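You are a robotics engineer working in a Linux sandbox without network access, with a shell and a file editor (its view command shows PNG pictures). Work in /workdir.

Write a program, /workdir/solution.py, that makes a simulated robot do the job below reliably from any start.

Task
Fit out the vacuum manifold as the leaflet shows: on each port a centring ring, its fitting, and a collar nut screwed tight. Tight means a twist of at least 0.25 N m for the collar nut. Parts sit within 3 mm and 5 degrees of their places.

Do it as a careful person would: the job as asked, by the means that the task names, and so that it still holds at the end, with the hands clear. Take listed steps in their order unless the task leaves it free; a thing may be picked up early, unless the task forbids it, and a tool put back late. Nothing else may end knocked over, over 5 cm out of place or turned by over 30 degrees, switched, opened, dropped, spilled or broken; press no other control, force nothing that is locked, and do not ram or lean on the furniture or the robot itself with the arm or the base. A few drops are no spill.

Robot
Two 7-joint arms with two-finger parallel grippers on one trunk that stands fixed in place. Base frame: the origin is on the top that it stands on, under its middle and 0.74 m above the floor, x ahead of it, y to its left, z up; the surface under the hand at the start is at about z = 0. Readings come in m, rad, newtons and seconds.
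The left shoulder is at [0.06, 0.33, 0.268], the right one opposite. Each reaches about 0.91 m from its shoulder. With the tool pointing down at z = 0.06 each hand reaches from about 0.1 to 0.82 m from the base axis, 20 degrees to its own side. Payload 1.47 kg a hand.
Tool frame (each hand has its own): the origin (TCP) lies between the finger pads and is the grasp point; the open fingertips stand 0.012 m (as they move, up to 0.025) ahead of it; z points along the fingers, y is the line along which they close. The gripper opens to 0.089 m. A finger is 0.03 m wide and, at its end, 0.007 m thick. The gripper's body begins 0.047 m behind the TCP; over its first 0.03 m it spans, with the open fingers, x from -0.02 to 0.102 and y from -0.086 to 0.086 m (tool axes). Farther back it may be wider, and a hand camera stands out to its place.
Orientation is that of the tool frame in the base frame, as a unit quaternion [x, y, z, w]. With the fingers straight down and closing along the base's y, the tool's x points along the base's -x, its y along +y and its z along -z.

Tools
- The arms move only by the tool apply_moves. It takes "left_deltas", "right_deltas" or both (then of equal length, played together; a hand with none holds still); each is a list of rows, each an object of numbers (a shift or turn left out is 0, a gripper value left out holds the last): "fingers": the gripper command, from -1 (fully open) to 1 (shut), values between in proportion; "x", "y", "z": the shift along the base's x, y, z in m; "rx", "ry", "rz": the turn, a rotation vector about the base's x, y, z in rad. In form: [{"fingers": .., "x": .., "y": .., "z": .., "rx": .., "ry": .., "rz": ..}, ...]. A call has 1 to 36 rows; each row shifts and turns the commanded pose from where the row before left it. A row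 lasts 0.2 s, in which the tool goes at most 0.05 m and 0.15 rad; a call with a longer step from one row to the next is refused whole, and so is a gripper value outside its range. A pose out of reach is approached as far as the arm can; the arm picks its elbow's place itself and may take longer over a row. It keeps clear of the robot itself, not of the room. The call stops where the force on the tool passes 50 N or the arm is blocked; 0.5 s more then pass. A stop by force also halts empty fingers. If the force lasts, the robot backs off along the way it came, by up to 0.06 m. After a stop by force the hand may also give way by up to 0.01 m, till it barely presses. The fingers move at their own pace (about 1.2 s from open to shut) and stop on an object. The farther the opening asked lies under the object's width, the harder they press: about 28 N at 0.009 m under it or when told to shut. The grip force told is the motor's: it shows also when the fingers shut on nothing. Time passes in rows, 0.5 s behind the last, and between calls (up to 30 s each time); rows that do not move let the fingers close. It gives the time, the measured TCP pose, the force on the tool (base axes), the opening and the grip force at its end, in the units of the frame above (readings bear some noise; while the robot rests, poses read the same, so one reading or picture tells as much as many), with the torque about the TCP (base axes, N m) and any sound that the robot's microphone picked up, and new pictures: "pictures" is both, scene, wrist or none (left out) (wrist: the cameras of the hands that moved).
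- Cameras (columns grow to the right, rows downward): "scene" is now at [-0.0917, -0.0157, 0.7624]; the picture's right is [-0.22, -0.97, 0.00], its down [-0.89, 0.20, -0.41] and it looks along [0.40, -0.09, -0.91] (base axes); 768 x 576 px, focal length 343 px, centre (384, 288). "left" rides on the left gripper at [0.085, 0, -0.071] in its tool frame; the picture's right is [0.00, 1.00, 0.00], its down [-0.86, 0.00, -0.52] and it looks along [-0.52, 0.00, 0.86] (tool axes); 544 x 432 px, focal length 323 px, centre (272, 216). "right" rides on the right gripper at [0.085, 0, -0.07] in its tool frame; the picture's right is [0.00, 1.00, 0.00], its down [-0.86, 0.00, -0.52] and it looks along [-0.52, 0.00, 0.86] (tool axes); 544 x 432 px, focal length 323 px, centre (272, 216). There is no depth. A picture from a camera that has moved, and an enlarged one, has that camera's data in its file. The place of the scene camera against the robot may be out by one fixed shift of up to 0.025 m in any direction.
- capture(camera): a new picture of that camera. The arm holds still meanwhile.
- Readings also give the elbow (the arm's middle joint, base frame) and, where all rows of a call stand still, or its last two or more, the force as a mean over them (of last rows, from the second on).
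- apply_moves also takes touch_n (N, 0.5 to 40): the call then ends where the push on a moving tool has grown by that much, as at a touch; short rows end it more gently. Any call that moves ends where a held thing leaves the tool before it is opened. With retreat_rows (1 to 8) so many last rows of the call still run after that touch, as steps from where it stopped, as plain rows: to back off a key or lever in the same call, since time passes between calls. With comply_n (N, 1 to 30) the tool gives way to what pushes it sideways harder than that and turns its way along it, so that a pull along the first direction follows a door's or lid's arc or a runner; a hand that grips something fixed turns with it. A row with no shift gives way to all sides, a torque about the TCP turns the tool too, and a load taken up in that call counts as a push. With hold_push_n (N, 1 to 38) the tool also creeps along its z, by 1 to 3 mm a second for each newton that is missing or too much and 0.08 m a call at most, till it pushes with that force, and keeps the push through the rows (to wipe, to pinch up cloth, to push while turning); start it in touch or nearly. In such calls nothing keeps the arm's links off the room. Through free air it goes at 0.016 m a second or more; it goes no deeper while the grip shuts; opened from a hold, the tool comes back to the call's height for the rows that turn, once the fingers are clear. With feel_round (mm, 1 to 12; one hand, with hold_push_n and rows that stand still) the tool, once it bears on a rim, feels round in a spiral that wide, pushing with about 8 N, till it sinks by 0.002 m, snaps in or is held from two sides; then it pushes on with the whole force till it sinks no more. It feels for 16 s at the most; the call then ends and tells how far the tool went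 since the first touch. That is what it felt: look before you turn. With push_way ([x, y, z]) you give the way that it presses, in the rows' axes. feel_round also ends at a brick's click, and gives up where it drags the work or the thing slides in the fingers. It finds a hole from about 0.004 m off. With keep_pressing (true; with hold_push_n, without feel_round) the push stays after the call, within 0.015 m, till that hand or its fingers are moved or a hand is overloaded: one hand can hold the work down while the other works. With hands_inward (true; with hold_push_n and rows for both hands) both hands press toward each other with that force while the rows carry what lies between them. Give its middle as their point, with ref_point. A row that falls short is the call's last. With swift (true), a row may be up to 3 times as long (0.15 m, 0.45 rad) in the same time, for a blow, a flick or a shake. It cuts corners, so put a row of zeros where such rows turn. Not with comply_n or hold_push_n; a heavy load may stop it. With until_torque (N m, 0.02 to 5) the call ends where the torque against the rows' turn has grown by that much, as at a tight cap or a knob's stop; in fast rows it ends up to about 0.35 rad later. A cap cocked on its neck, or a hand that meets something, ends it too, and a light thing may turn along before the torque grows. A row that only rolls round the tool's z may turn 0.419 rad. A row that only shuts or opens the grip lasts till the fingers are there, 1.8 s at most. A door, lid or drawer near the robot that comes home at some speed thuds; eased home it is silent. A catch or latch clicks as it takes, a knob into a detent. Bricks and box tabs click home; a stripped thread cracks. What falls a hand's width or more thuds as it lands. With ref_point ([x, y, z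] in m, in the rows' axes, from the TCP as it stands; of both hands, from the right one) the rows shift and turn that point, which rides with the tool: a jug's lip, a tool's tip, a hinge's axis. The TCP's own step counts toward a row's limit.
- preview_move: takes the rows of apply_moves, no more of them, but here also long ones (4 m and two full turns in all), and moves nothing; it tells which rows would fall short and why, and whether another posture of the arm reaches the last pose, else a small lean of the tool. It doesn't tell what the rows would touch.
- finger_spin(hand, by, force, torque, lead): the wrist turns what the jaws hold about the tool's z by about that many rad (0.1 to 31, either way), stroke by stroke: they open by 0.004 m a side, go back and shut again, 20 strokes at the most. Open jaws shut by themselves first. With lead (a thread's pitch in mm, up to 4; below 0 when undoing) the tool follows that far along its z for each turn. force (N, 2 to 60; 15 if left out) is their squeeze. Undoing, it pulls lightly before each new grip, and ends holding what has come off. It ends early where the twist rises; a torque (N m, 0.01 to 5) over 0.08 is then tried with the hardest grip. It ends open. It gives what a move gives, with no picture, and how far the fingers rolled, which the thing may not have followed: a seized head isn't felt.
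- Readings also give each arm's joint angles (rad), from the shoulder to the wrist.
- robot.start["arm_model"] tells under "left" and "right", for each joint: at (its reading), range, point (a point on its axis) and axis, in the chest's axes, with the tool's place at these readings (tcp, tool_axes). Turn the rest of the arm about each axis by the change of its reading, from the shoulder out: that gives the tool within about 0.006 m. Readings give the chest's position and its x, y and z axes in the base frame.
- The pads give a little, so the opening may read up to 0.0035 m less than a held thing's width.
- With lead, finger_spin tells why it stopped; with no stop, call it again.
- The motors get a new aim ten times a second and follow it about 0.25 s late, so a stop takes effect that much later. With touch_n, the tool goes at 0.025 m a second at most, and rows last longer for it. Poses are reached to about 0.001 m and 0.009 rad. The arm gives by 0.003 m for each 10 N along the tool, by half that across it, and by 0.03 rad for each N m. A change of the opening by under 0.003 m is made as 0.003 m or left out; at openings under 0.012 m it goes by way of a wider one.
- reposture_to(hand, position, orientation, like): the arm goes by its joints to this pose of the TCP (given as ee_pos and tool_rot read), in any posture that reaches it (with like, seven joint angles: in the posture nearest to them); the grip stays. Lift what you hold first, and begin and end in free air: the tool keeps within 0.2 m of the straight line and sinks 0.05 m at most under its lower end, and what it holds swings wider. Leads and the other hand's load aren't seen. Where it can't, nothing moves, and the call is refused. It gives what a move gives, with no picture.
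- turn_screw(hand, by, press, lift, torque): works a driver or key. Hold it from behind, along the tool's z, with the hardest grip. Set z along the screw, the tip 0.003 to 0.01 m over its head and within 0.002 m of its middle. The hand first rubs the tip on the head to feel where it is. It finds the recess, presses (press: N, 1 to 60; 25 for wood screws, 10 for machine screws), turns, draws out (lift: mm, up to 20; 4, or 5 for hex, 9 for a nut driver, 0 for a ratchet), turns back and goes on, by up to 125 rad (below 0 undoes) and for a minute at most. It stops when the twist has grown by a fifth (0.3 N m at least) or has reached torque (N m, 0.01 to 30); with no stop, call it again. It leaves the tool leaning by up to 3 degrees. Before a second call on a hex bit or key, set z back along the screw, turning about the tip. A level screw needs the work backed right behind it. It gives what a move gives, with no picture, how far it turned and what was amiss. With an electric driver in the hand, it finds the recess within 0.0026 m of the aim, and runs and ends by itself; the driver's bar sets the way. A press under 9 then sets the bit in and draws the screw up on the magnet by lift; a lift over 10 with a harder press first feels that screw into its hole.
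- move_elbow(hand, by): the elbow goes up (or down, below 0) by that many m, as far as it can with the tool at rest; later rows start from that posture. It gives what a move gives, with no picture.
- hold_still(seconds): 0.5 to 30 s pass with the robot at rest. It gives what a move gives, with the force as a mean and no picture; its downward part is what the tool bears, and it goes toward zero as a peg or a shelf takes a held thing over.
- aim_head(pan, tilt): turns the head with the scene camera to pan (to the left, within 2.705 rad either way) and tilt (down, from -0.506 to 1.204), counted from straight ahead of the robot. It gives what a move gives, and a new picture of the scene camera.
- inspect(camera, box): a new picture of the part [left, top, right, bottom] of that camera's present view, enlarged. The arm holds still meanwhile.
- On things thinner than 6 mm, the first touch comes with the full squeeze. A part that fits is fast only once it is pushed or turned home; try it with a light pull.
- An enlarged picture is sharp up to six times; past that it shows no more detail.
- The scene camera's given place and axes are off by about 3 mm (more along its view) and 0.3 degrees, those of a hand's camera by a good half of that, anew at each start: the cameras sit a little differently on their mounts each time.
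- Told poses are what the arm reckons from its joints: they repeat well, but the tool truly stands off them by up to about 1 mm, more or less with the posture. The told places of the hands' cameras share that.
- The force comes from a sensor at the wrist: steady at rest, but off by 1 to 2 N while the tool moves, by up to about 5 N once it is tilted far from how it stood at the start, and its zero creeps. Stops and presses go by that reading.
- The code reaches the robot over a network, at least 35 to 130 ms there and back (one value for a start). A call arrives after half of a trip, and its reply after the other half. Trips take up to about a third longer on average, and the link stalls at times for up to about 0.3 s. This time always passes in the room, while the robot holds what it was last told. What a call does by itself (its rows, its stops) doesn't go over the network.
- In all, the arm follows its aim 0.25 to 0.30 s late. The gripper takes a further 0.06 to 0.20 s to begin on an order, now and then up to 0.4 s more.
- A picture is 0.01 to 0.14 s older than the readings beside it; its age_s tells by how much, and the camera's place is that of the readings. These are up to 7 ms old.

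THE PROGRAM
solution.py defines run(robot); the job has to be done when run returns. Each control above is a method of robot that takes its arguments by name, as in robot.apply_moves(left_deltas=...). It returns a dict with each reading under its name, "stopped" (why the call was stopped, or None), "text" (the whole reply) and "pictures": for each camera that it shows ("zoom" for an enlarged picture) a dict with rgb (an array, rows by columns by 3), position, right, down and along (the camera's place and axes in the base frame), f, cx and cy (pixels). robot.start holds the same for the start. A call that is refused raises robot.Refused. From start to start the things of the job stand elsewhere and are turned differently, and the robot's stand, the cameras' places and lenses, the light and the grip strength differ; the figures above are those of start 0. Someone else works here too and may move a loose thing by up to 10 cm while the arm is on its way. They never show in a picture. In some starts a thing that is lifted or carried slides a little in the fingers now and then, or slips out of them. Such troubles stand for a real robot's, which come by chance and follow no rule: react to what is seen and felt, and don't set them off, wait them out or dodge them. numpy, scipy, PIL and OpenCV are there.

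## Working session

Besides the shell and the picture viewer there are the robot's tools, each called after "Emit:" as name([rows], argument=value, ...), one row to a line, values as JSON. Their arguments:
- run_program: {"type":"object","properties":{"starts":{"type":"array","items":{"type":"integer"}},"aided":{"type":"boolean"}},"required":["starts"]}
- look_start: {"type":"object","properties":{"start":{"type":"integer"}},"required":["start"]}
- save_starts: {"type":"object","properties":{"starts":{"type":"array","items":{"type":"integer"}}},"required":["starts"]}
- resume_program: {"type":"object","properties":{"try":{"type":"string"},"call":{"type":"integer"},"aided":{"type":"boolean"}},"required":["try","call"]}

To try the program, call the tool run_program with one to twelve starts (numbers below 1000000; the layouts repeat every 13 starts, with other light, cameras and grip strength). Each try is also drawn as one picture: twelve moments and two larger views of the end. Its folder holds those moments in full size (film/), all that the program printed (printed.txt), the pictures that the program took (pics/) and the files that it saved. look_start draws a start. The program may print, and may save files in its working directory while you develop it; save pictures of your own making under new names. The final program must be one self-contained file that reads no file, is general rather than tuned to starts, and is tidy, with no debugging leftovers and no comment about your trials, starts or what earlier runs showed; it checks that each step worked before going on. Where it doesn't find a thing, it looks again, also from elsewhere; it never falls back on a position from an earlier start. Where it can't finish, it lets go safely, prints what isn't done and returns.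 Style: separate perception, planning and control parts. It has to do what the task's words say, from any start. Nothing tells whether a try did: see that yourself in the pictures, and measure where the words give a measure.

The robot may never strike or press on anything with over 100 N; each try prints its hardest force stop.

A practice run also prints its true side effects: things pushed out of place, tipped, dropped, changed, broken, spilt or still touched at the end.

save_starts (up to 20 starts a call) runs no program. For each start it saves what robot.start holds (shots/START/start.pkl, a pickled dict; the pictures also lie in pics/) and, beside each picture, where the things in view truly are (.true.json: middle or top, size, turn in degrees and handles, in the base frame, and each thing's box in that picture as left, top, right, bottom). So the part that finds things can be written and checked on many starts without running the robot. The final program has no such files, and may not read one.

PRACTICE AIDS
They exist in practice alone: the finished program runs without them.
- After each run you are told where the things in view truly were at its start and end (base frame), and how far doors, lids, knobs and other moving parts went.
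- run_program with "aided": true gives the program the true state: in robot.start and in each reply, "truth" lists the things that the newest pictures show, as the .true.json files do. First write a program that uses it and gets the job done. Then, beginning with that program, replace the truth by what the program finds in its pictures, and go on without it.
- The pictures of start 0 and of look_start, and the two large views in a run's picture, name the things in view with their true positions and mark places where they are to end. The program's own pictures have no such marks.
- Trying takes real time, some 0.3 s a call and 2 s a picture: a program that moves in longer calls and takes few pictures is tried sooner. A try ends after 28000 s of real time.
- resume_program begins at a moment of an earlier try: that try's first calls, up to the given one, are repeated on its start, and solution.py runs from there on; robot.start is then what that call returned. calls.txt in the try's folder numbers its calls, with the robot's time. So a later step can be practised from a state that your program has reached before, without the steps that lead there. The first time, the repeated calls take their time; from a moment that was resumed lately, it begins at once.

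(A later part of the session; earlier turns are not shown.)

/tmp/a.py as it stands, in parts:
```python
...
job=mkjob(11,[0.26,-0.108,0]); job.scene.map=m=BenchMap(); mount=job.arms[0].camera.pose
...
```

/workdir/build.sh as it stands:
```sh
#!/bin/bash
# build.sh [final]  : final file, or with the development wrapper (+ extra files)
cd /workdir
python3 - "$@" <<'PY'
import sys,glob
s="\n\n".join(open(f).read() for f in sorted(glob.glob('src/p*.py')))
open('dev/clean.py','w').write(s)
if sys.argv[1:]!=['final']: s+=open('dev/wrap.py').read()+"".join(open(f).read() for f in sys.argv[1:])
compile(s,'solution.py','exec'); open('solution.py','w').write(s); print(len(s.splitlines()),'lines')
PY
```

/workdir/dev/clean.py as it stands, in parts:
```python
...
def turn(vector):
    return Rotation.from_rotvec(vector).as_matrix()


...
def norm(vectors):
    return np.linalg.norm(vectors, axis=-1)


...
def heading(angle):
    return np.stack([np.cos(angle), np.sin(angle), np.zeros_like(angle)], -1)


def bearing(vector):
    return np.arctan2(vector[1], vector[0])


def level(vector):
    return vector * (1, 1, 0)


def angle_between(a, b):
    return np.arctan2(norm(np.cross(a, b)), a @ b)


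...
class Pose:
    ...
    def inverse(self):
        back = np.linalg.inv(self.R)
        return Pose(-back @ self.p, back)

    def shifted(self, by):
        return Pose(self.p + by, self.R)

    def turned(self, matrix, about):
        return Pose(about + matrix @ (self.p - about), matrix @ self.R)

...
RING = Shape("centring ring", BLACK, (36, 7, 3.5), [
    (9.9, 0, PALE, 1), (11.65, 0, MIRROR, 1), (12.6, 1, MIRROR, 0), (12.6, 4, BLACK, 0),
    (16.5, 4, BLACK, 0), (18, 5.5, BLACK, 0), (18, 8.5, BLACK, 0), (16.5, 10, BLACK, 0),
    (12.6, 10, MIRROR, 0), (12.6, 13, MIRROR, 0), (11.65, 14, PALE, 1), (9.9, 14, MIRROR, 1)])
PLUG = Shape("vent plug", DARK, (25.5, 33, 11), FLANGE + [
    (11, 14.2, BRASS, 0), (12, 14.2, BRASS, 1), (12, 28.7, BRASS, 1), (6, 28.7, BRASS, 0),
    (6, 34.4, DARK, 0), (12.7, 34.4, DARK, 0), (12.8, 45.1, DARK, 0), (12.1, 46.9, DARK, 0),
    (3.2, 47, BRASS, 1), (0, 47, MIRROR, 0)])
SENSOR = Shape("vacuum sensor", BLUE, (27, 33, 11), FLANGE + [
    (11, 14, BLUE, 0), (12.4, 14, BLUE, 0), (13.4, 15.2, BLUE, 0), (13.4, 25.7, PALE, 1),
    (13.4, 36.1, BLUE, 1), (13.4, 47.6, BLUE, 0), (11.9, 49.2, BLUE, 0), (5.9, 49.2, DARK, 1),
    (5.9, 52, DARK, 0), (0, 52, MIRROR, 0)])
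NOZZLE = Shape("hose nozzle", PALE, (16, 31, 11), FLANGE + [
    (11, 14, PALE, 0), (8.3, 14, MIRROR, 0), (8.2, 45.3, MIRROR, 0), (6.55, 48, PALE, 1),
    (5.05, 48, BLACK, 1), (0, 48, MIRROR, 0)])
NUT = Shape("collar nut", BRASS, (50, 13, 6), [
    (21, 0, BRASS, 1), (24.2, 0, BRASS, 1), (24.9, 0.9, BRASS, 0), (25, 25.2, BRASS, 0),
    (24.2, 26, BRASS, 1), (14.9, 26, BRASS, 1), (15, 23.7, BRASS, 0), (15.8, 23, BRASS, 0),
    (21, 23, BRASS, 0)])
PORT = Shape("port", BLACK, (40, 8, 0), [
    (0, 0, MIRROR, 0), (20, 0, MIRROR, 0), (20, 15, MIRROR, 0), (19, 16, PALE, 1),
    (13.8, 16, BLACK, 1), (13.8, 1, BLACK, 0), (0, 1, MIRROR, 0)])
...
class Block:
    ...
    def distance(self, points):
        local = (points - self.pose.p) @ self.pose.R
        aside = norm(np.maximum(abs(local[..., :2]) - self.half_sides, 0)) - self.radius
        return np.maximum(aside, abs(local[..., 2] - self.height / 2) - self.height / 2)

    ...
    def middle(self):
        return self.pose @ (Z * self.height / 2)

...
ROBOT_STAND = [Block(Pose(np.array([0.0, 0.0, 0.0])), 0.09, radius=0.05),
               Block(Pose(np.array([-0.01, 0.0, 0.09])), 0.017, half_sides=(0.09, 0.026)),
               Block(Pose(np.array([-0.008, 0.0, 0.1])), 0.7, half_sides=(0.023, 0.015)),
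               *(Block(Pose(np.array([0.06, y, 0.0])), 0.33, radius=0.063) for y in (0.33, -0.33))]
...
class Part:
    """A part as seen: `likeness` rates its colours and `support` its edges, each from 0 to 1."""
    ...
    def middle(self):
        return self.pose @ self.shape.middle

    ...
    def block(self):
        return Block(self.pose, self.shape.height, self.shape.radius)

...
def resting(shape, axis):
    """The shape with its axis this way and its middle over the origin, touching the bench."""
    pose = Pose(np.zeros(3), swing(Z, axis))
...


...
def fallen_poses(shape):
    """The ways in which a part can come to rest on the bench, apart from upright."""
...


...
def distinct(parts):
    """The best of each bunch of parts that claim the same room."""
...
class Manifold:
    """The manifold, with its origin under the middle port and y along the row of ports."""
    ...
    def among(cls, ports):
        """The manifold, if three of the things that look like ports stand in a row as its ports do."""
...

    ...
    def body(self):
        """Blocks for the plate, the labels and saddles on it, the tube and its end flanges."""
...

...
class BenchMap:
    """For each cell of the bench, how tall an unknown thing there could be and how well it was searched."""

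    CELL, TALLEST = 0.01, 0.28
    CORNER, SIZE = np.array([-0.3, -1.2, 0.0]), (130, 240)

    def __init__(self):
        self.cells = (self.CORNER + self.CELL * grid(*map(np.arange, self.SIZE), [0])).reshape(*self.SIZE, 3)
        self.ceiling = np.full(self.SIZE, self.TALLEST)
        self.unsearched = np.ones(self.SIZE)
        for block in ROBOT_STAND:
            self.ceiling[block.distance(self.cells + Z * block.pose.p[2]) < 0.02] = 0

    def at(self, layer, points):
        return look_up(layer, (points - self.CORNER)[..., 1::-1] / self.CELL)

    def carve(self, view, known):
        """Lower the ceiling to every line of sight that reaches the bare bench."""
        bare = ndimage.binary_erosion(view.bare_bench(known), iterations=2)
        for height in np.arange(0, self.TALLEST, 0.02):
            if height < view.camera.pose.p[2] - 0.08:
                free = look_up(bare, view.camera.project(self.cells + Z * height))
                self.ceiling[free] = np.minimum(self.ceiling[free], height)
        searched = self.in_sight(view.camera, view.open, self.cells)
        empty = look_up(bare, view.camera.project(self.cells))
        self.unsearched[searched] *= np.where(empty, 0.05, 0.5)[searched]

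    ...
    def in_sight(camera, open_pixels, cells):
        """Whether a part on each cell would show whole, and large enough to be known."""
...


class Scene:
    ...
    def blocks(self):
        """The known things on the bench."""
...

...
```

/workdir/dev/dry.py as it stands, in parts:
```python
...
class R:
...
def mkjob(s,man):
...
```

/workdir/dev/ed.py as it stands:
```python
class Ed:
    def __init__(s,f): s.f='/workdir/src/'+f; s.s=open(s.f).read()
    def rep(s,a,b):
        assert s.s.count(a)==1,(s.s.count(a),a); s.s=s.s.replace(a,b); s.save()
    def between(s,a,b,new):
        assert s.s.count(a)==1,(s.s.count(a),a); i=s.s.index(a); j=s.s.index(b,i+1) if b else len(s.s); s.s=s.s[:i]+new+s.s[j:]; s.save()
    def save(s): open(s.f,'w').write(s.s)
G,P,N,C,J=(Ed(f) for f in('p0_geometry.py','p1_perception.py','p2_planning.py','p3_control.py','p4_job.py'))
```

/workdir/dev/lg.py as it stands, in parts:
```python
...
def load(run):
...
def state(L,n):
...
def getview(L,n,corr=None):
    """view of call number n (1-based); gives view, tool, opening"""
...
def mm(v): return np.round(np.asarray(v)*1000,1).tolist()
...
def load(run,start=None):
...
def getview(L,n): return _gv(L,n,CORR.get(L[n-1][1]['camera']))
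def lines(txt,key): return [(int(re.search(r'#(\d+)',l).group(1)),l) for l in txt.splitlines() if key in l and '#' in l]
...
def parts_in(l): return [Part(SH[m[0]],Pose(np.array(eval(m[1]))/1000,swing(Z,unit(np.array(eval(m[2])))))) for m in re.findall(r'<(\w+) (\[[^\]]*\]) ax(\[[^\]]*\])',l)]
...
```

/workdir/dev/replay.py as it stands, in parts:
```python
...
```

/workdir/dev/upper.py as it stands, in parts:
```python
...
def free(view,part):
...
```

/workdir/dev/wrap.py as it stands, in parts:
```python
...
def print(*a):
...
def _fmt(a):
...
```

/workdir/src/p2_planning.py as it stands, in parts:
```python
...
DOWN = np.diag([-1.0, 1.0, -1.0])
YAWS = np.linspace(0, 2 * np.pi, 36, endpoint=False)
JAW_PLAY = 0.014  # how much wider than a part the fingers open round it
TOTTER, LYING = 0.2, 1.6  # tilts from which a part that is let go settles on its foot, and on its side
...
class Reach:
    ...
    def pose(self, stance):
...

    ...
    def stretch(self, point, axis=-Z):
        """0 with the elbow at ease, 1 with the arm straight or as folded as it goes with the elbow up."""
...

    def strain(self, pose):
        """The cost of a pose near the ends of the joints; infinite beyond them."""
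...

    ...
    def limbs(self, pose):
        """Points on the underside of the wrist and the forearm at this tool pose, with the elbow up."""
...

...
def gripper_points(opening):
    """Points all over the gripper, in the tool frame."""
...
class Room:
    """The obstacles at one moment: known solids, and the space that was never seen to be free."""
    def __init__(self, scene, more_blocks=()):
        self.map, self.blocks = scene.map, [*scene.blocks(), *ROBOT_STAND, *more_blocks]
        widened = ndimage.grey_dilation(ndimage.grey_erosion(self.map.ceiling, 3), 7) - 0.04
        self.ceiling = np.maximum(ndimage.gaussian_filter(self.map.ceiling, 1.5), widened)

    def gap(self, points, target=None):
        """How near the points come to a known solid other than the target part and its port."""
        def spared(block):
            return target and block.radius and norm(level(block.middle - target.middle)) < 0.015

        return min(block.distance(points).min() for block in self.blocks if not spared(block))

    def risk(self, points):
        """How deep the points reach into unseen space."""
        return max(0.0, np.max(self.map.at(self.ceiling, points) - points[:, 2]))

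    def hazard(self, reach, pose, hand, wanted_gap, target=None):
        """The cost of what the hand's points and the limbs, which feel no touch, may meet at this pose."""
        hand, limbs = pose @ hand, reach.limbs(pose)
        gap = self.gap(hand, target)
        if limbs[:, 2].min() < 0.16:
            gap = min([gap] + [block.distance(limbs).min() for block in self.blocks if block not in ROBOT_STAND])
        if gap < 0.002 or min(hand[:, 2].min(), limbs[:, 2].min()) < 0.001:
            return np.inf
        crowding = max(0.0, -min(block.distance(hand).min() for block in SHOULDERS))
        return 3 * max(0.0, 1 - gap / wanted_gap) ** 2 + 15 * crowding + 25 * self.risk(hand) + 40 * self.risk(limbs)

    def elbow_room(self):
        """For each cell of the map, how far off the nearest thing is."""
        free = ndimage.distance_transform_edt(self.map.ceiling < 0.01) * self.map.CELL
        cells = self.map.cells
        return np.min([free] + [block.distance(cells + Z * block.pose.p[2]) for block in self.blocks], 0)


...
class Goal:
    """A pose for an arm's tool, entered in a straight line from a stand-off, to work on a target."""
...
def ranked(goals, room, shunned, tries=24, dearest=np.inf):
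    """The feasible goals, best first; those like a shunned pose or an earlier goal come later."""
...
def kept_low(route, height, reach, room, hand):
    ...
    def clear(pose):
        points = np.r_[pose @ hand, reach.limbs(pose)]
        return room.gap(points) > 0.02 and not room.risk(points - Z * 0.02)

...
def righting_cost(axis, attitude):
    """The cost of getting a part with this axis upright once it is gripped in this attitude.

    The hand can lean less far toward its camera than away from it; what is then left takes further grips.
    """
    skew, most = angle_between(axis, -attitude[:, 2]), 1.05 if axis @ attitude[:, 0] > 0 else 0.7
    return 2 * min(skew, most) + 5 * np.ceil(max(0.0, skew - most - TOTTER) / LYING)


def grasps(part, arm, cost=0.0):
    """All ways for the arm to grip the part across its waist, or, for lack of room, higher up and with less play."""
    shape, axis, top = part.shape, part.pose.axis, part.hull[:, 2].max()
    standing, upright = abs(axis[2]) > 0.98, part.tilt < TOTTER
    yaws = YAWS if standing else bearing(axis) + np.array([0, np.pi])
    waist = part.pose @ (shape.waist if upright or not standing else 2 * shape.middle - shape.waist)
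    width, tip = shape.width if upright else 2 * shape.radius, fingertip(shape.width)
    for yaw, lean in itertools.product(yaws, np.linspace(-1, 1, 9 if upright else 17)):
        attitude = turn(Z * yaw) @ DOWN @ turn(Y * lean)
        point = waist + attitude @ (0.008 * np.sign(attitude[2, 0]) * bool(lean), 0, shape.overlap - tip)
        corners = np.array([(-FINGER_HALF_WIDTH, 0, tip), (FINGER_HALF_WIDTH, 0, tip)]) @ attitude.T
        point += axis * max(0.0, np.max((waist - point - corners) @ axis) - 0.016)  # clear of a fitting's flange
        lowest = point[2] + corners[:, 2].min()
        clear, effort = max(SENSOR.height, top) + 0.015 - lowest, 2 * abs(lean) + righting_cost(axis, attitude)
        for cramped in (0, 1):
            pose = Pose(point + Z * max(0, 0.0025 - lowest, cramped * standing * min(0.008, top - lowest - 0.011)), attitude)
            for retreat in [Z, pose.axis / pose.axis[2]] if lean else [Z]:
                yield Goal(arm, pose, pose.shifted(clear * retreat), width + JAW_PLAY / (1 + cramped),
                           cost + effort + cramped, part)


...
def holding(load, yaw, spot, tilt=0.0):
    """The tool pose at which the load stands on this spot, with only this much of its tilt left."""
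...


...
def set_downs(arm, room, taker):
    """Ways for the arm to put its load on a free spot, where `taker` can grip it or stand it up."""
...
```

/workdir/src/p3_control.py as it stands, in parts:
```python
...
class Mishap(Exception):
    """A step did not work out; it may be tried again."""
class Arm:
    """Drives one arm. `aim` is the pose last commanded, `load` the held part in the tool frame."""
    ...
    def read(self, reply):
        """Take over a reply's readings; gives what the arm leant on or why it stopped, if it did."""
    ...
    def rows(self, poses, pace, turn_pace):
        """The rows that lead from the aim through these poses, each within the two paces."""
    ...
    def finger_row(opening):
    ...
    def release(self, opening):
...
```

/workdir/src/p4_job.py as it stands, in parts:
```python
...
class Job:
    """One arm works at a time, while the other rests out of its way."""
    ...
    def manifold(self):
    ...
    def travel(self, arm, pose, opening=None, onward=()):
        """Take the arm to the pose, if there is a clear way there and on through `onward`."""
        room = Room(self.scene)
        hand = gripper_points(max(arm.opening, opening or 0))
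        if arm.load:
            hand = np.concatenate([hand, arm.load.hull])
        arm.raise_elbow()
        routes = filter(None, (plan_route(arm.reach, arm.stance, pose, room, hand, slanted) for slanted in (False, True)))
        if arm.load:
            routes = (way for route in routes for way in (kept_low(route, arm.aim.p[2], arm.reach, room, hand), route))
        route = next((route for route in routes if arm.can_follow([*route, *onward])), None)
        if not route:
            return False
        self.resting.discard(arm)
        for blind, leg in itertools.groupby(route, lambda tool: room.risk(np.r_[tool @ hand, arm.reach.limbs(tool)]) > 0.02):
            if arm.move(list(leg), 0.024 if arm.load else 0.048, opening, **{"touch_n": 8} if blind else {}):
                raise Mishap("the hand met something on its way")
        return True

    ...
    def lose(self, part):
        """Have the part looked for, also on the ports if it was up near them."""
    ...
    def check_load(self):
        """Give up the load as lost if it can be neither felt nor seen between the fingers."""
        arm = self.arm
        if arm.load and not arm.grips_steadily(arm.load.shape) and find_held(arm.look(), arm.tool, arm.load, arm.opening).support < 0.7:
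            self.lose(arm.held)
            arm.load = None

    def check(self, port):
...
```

View /workdir/view/a.png

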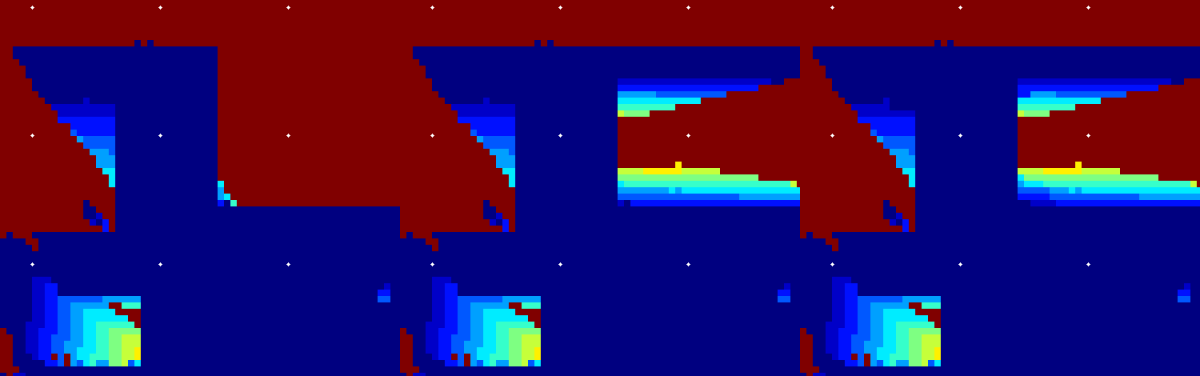

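```bash
cd /workdir && cat > /tmp/e.py <<'E'
exec(open('/workdir/dev/ed.py').read())
P.between("    def at(self, layer, points):","    def carve(",'''    def distance_field(self):
        """For each cell, level by level, the distance from the space that was never seen to be free."""
        levels = np.arange(self.CELL / 2, self.TALLEST + 0.04, self.CELL)
        unseen = ndimage.grey_opening(self.ceiling, 2)[..., None] - self.STEP > levels
        return self.CELL * (ndimage.distance_transform_edt(~unseen) - ndimage.distance_transform_edt(unseen) + unseen - 0.5)

    def clearance(self, points):
        """How near the points come to unseen space; below zero, how deep they reach into it."""
        indices = (points - self.CORNER) / self.CELL - Z / 2
        return ndimage.map_coordinates(self.distances, indices.T, order=1, mode="nearest").min()

''')
P.rep("CELL, TALLEST = 0.01, 0.28","CELL, STEP, TALLEST = 0.01, 0.02, 0.29")
P.rep("np.arange(0, self.TALLEST, 0.02)","np.arange(0, self.TALLEST, self.STEP)")
P.rep("< 0.02] = 0\n","< 0.02] = 0\n        self.distances = self.distance_field()\n")
P.rep("        searched = self.in_sight(","        self.distances = self.distance_field()\n        searched = self.in_sight(")
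N.between("        widened = ndimage","\n    def gap(","")
N.between("    def risk(self","    def hazard(",'''    def risk(self, points):
        """The cost of bringing the points near to or into unseen space."""
        lack = max(0.0, 1 - self.map.clearance(points) / 0.025)
        return 3 * lack * min(lack, 1)

''')
N.rep("25 * self.risk(hand) + 40 * self.risk(limbs)","self.risk(hand) + self.risk(limbs)")
N.rep("not room.risk(points - Z * 0.02)","room.map.clearance(points) > 0.035")
J.rep("room.risk(np.r_[tool @ hand, arm.reach.limbs(tool)]) > 0.02","room.map.clearance(np.r_[tool @ hand, arm.reach.limbs(tool)]) < 0.01")
E
python3 /tmp/e.py && bash build.sh && sed -i 's/round(room.risk(\(g.pose@gripper_points(g.opening)\)),3),round(room.risk/round(room.map.clearance(\1),3),round(room.map.clearance/' /tmp/a.py && time python3 /tmp/a.py
cat > dev/regrasp.py <<'E'
# which grasps would be chosen now, at the pick-ups of earlier runs
exec(open('/workdir/dev/lg.py').read()); args=sys.argv[1:]
__name__='x'; exec(open('/workdir/dev/dry.py').read())
for rs in args:
    run,s=map(int,rs.split(':')); st,L,txt=load(run,s); r=R(); r.start=st; job=Job(r); sc=job.scene
    ports=[parts_in(l)[0].middle for n,l in lines(txt,' line_up ') if '<port' in l]
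    sc.manifold=Manifold.among(distinct(Part(PORT,Pose(p-PORT.middle)) for p in ports)); ev={}; out=''
    for n,l in lines(txt,''): ev.setdefault(n,[]).append(l)
    for n in range(1,len(L)+1):
        for l in ev.get(n,[]):
            if ' look ' in l:
                for p in parts_in(l): sc.loose=[q for q in sc.loose if norm(q.middle-p.middle)>0.03]+[p]
                k=max(j for j in range(1,n+1) if L[j-1][0]=='capture'); sc.map.carve(getview(L,k)[0],[b.hull for b in sc.blocks()])
            if '> pick_up' in l:
                side=[x for k,x in lines(txt,'approach ') if k>n][0].split('<goal ')[1].split()[0]; a=job.arms[side=='right']; a.read(state(L,n))
                ps=[min(sc.loose,key=lambda q:norm(q.middle-p.middle)) for p in parts_in(l)]; room=Room(sc)
                g=next(ranked([g for p in ps for g in grasps(p,a)],room,[]),None)
                out+=f" #{n} c{g.cost:.1f}/{room.map.clearance(g.pose@gripper_points(g.opening))*1000:.0f}/{room.map.clearance(a.reach.limbs(g.pose))*1000:.0f}" if g else f' #{n} none'
            if ' grip ' in l and 'True' in l: p=parts_in(l)[0]; sc.loose=[q for q in sc.loose if norm(q.middle-p.middle)>0.02]
    print(rs,out)
E
(python3 dev/regrasp.py 23:20 23:21 23:24 23:27 > /tmp/o1 2>&1 & python3 dev/regrasp.py 23:28 25:35 25:38 25:40 > /tmp/o2 2>&1; wait); cat /tmp/o1 /tmp/o2
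```

```text
1866 lines
140 [0.  0.  1.9] 0.0 -0.009 0.006
140 [0.   0.   1.21] 0.0 -0.011 0.006
140 [-0.22  0.13 -2.11] 1.0 -0.011 0.01
140 [0.  0.  2.6] 0.0 -0.011 0.006
140 [-0.25  0.05  1.39] 1.0 0.004 -0.0
140 [-0.19  0.16  0.86] 1.0 -0.017 0.016
154 [0.  0.  1.9] 0.0 -0.009 0.006
154 [ 0.    0.   -1.93] 0.0 -0.011 0.006
154 [0.   0.   1.21] 0.0 -0.011 0.006
154 [0.  0.  2.6] 0.0 -0.01 0.006
154 [-0.25  0.05  1.39] 1.0 0.004 -0.0
154 [-0.19  0.16 -2.28] 1.0 -0.017 0.016
174 [0.  0.  1.9] 0.0 -0.009 0.006
174 [ 0.    0.   -1.93] 0.0 -0.011 0.006
174 [0.   0.   1.21] 0.0 -0.011 0.006
174 [0.  0.  2.6] 0.0 -0.01 0.006
174 [-0.25  0.05  1.39] 1.0 0.004 -0.0
174 [ 0.    0.   -0.36] 0.0 -0.014 0.006
23:20  #52 c0.0/24/34 #75 c0.0/22/35 #91 c0.0/17/32 #112 c1.0/13/46 #135 c0.0/127/150 #151 c0.0/26/86 #163 c0.0/36/72 #179 c0.0/36/83 #192 c0.0/41/79 #220 c0.0/149/113 #245 c1.0/15/48 #255 c0.0/25/23
23:21  #48 c0.0/58/69 #67 c0.0/58/69 #86 c2.0/22/79 #103 c1.0/33/38 #134 c0.0/59/72 #146 c0.0/56/74 #171 c0.0/133/117 #187 c0.0/137/122 #214 c0.0/29/59 #249 c1.0/127/122 #286 c0.0/167/122
23:24  #51 c0.0/33/43 #73 c0.0/29/43 #101 c0.0/28/10 #117 c0.0/81/114 #138 c0.0/21/76 #166 c0.0/144/116 #192 c0.0/38/93 #233 c0.0/31/75 #257 c0.0/49/84
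23:27  #31 c2.0/156/147 #48 c0.0/29/84 #65 c0.0/26/91 #85 c0.0/55/67 #107 c0.0/30/74 #120 c0.0/28/71 #147 c0.0/28/47 #163 c1.0/92/98 #175 c1.0/88/95 #193 c0.0/31/74 #216 c0.0/37/48 #250 c0.0/37/48 #280 c0.0/27/48
23:28  #53 c0.0/35/47 #70 c0.0/122/93 #94 c0.0/55/30 #110 c0.0/136/99 #126 c0.0/39/58 #149 c1.0/57/34 #165 c1.0/59/45 #193 c0.0/100/123 #219 c0.0/54/56 #258 c0.0/31/82
25:35  #50 c0.0/88/62 #59 c0.0/129/114 #98 c0.0/132/157 #122 c0.0/15/23 #139 c0.0/26/20 #173 c0.0/20/40 #191 c2.0/98/139 #208 c1.0/100/134 #211 c1.0/100/134 #235 c0.0/24/33 #252 c1.0/15/24 #271 c6.9/13/25 #274 c6.9/13/25 #292 c3.1/2/12 #309 c3.1/20/54 #333 c0.0/25/45 #351 c0.0/24/93 #368 c0.0/144/128 #395 c0.0/65/99 #419 c0.0/53/88
25:38  #31 c1.0/142/134 #52 c1.0/144/136 #78 c0.0/31/60 #100 c0.0/24/36 #126 c0.0/24/36 #164 c0.0/32/73 #185 c1.0/33/101 #208 c0.0/27/62 #238 c0.0/67/131 #277 c6.9/19/82 #296 c0.0/28/85 #314 c0.0/51/109 #336 c0.0/56/120 #368 c0.0/25/33 #399 c0.0/80/68
25:40  #32 c2.0/158/145 #50 c0.0/28/86 #73 c0.0/32/95 #112 c0.0/49/68 #151 c0.0/46/86 #173 c2.0/-3/105 #183 c2.0/3/120 #203 c0.0/24/44 #238 c0.0/29/95 #260 c0.0/29/88 #284 c0.0/28/64 #305 c1.0/131/117 #323 c0.0/45/106 #350 c0.0/55/95 #387 c0.0/26/54 #415 c0.0/29/47
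real	0m13.022s
user	0m11.857s
sys	0m1.205s
```

```bash
cd /workdir && cat > /tmp/e.py <<'E'
exec(open('/workdir/dev/ed.py').read())
N.between("    def risk(self","    def hazard(","")
N.between("        return 3 * max(0.0, 1 - gap / wanted_gap)","\n    def elbow_room",'''        clearance = self.map.clearance(np.r_[hand, limbs])
        return 3 * max(0.0, 1 - gap / wanted_gap) ** 2 + 3 * max(0.0, 1 - clearance / 0.025) ** 2 + 15 * crowding
''')
N.rep("    for yaw, lean in itertools.product(yaws, np.linspace(-1, 1, 9 if upright else 17)):\n",
"    leans = (-0.1, 0.1, *np.linspace(-1, 1, 9)) if upright else np.linspace(-1, 1, 17)\n    for yaw, lean in itertools.product(yaws, leans):\n")
N.rep("(0.008 * np.sign(attitude[2, 0]) * bool(lean), 0,","(0.008 * np.clip(4 * attitude[2, 0], -1, 1), 0,")
E
python3 /tmp/e.py && bash build.sh && python3 /tmp/a.py | tail -6
cat > dev/h3.py <<'E'

# ---- recovery test: the fingers are opened in mid-carry now and then
_play = Arm.play; _RNG = []; _DROPS = [4]
def _dropping(arm, rows, **options):
    if not _RNG: _RNG.append(np.random.default_rng(int(abs(arm.tool.p).sum() * 1e5) + _SEED))
    rng = _RNG[0]
    far = norm(np.array([sum(r.get(c, 0) for r in rows) for c in "xy"])) > 0.05
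    if arm.load and far and not options and _DROPS[0] and rng.random() < (0.25 if arm.load.shape is RING else 0.45):
        _DROPS[0] -= 1; k = int(rng.integers(1, len(rows) - 2)); op = arm.opening; ring = arm.load.shape is RING
        with suppress(Mishap): _play(arm, rows[:k] + [r | arm.finger_row(op + 0.009) for r in rows[k:k + 3]])
        print(f"[{_T[0]:.0f} #{len(_LOG)}]    INJECT {k}/{len(rows)} {_fmt(arm.held)}")
        with suppress(Mishap): _play(arm, [arm.finger_row(op + 0.012)])
        with suppress(Mishap): _play(arm, [arm.finger_row(op if ring else 0)])
        arm.aim = arm.tool
        raise Mishap("X " + _fmt(arm.load.shape))
    return _play(arm, rows, **options)
Arm.play = _dropping
_SEED = 0
E
cat > /tmp/b.py <<'E'
exec(open('/workdir/dev/lg.py').read())
__name__='x'; exec(open('/workdir/dev/dry.py').read())
exec(open('/workdir/dev/replay.py').read())
maps=pickle.load(open('/tmp/m102.pkl','rb'))
job=mkjob(11,[0.26,-0.108,0]); job.scene.map=maps[174][0]; rng=np.random.default_rng(1); job.manifold.stacks=[[PORT,RING]]*3
for t in range(16):
    shape=[PLUG,NOZZLE,SENSOR,NUT][t%4]; k=0 if t>11 or shape is NUT else rng.integers(1,17)
    while True:
        p=Part(shape,fallen_poses(shape)[k].shifted(np.array([rng.uniform(.1,.48),rng.uniform(-.33,.2),0])))
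        if min(b.distance(p.hull).min() for b in job.manifold.body())>0.002: break
    out=f'{shape.name} {mm(p.middle[:2])} b{bearing(p.pose.axis):.1f}:'; t0=time.time()
    for it in range(4):
        job.scene.loose=[p]; room=Room(job.scene)
        g=next(ranked([g for a in job.arms for g in grasps(p,a)],room,[]),None)
        if not g: out+=' NO GRASP'; break
        a=g.arm; a.tool=g.standoff; a.opening=shape.width; a.load=Part(shape,g.pose.inverse()@p.pose); job.scene.loose=[]; room=Room(job.scene)
        out+=f' | {a.side[0]} lean {np.arcsin(g.pose.R[2,0]):.2f}'
        s=next(ranked(set_downs(a,room,a),room,[]),None)
        if not s: out+=' NO SET'; break
        q=Part(shape,s.pose@a.load.pose); out+=f' set {np.arcsin(s.pose.R[2,0]):.2f} {np.round(q.middle[:2]*1000)} tilt {q.tilt:.2f}'
        if q.tilt<0.3: break
        p=Part(shape,fallen_poses(shape)[1].turned(turn(Z*bearing(q.pose.axis)),np.zeros(3)).shifted(level(q.middle)))
    print(out,f'{time.time()-t0:.0f}s')
E
python3 /tmp/b.py
```

```text
1863 lines
174 [-0.09 -0.03  1.91] 0.4 -0.002 0.014
174 [-0.25  0.05  1.39] 1.0 0.004 -0.0
174 [-0.09 -0.03  1.91] 0.4 -0.002 0.014
174 [-0.09  0.04 -1.93] 0.39999999999999997 -0.006 0.018
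174 [-0.25  0.05  1.39] 1.0 0.004 -0.0
174 [-0.05 -0.09  2.6 ] 0.4 -0.005 0.015
vent plug [461.2, -253.6] b2.7: | l lean 0.88 set -0.84 [390.  -0.] tilt 0.00 1s
hose nozzle [460.5, -164.7] b3.1: | l lean -0.63 set 1.21 [400.  70.] tilt 0.00 1s
vacuum sensor [414.5, -113.1] b-1.2: | r lean -0.50 set 1.19 [400. -70.] tilt 0.00 1s
collar nut [308.8, -315.4] b-1.6: | l lean -0.38 set 1.17 [400. -70.] tilt 1.60 | r lean -0.38 set 1.00 [400. -70.] tilt 0.20 2s
vent plug [386.3, -44.8] b2.4: | r lean -0.50 set 1.21 [380. 110.] tilt 0.00 1s
hose nozzle [399.6, -169.3] b-1.2: | r lean -0.63 set 1.21 [390.   0.] tilt 0.00 1s
vacuum sensor [199.7, 67.7] b2.0: | r lean -0.50 set 1.19 [340. 130.] tilt 0.00 1s
collar nut [472.7, 179.7] b-1.6: | r lean 0.75 NO SET 2s
vent plug [161.0, 184.1] b0.4: | r lean 0.00 set -0.11 [270. 120.] tilt 1.60 | r lean -0.50 set 1.21 [340. 130.] tilt 0.00 2s
hose nozzle [336.9, 81.6] b-2.0: | r lean 0.00 set -0.23 [380.  70.] tilt 1.60 | r lean -0.62 set 1.21 [380.  80.] tilt 0.00 2s
vacuum sensor [448.6, -309.0] b2.0: | r lean -0.50 set 1.19 [ 390. -440.] tilt 0.00 1s
collar nut [123.7, 9.9] b-1.6: | r lean -0.37 set 1.17 [340. 130.] tilt 1.60 | r lean -0.38 set 1.00 [350. 130.] tilt 0.20 2s
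vent plug [424.0, -15.7] b-1.6: | l lean -0.37 NO SET 1s
hose nozzle [198.8, 115.1] b-1.6: | l lean -0.37 NO SET 1s
vacuum sensor [386.2, -251.6] b-1.6: | l lean -0.38 NO SET 1s
collar nut [411.5, 32.1] b-1.6: | l lean -0.38 set 1.17 [400. 100.] tilt 1.60 | r lean -0.38 set 1.00 [400. 110.] tilt 0.20 2s
```

```bash
cd /workdir && cat > /tmp/e.py <<'E'
exec(open('/workdir/dev/ed.py').read())
N.between("def set_downs","def vantages",'''def set_downs(arm, room, taker):
    """Ways for the arm to put its load on a free spot, where `taker` can grip it or stand it up."""
    load, cells, goals = arm.load, room.map.cells, []
    opening = max(load.shape.width, arm.opening) + JAW_PLAY
    hand = gripper_points(opening)
    tilts = (0, TOTTER, LYING) if angle_between(load.pose.axis, -Z) > 0.7 else (0, TOTTER)
    merit = (np.minimum(room.elbow_room(), 0.09) - 0.1 * norm(cells - level(arm.tool.p))
             - 0.1 * arm.reach.stretch(cells) - 0.1 * taker.reach.stretch(cells)
             - 0.5 * np.max([0.13 - block.distance(cells + Z * 0.1) for block in ROBOT_STAND], 0).clip(0))

    def regrip_cost(laid):
        regrips = [Pose(laid @ load.shape.waist + Z * 0.02, turn(Z * (bearing(laid.axis) + yaw)) @ DOWN @ turn(Y * lean))
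                   for yaw, lean in ((0, 0.9), (np.pi, -0.6))]
        return min(5, *(taker.reach.strain(pose) + room.hazard(taker.reach, pose, hand, 0.013) for pose in regrips))

    for _ in range(5):
        spot = cells.reshape(-1, 3)[merit.argmax()]
        for yaw, tilt in itertools.product(YAWS, tilts):
            pose = holding(load, yaw, spot, tilt)
            fall = np.clip(0.004 - np.min(pose @ hand @ Z), 0, 0.015) * (tilt > 0)
            cost = 4 * tilt + 100 * fall + 6 * max(0.0, angle_between(pose.axis, -Z) - 0.9) - 10 * merit.max()
            if tilt == LYING:
                cost += regrip_cost(pose @ load.pose)
            goals.append(Goal(arm, pose.shifted(Z * fall), pose.shifted(Z * 0.06), opening, cost))
        merit[norm(cells - spot) < 0.07] = -np.inf
    return goals


''')
E
python3 /tmp/e.py && bash build.sh && python3 /tmp/b.py; cat > /tmp/c.py <<'E'
exec(open('/workdir/dev/lg.py').read())
for yaw,lean in ((0,0.9),(np.pi,-0.6)):
    A=turn(Z*(0.3+yaw))@DOWN@turn(Y*lean); print(A[:,2].round(2),A[2,0].round(2),righting_cost(heading(0.3),A))
E
python3 /tmp/c.py
```

```text
1864 lines
vent plug [461.2, -253.6] b2.7: | l lean 0.88 set -0.84 [390.  -0.] tilt 0.00 1s
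hose nozzle [460.5, -164.7] b3.1: | l lean -0.63 set 1.01 [400. -70.] tilt 0.20 1s
vacuum sensor [414.5, -113.1] b-1.2: | r lean -0.50 set 0.99 [400. -70.] tilt 0.20 1s
collar nut [308.8, -315.4] b-1.6: | l lean -0.38 set 1.17 [400. -70.] tilt 1.60 | r lean -0.38 set 1.00 [400. -70.] tilt 0.20 2s
vent plug [386.3, -44.8] b2.4: | r lean -0.50 set 1.01 [390.  40.] tilt 0.20 1s
hose nozzle [399.6, -169.3] b-1.2: | r lean -0.63 set 1.01 [400. -70.] tilt 0.20 1s
vacuum sensor [199.7, 67.7] b2.0: | r lean -0.50 set 0.99 [340. 130.] tilt 0.20 1s
collar nut [472.7, 179.7] b-1.6: | r lean 0.75 set -0.79 [400.  60.] tilt 1.60 | r lean -0.38 set 1.00 [400.  70.] tilt 0.20 2s
vent plug [161.0, 184.1] b0.4: | r lean 0.00 set -0.11 [270. 120.] tilt 1.60 | r lean -0.50 set 1.01 [340. 130.] tilt 0.20 2s
hose nozzle [336.9, 81.6] b-2.0: | r lean 0.00 set -0.23 [380.  70.] tilt 1.60 | r lean -0.62 set 1.01 [380.  80.] tilt 0.20 1s
vacuum sensor [448.6, -309.0] b2.0: | r lean -0.50 set 0.99 [ 390. -440.] tilt 0.20 1s
collar nut [123.7, 9.9] b-1.6: | r lean -0.37 set 1.17 [340. 130.] tilt 1.60 | r lean -0.38 set 1.00 [350. 130.] tilt 0.20 2s
vent plug [424.0, -15.7] b-1.6: | l lean -0.37 set 1.17 [400.  60.] tilt 1.60 | r lean -0.50 set 1.01 [400.  80.] tilt 0.20 2s
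hose nozzle [198.8, 115.1] b-1.6: | l lean -0.37 set 1.17 [380.  70.] tilt 1.60 | r lean -0.63 set 1.01 [380.  90.] tilt 0.20 2s
vacuum sensor [386.2, -251.6] b-1.6: | l lean -0.38 set 1.17 [400. -70.] tilt 1.60 | r lean -0.50 set 0.99 [400. -70.] tilt 0.20 1s
collar nut [411.5, 32.1] b-1.6: | l lean -0.38 set 1.17 [400. 100.] tilt 1.60 | r lean -0.38 set 1.00 [400. 110.] tilt 0.20 2s
[-0.75 -0.23 -0.62] 0.78 1.3415926535897928
[-0.54 -0.17 -0.83] -0.56 1.9415926535897932
```

```bash
cd /workdir && cat > /tmp/e.py <<'E'
exec(open('/workdir/dev/ed.py').read())
N.rep("skew - most - TOTTER) / LYING)","skew - most - TOTTER) / (LYING - TOTTER))")
J.rep('''        self.lose(arm.held)
        arm.release(goal.opening)
''','''        part = arm.held
        self.lose(part)
        settled = resting(part.shape, Z if part.tilt < 2 * TOTTER else part.pose.axis)
        self.scene.loose.append(Part(part.shape, settled.shifted(level(part.middle))))
        arm.release(goal.opening)
''')
E
python3 /tmp/e.py && bash build.sh dev/h3.py
```

```text
1885 lines
```

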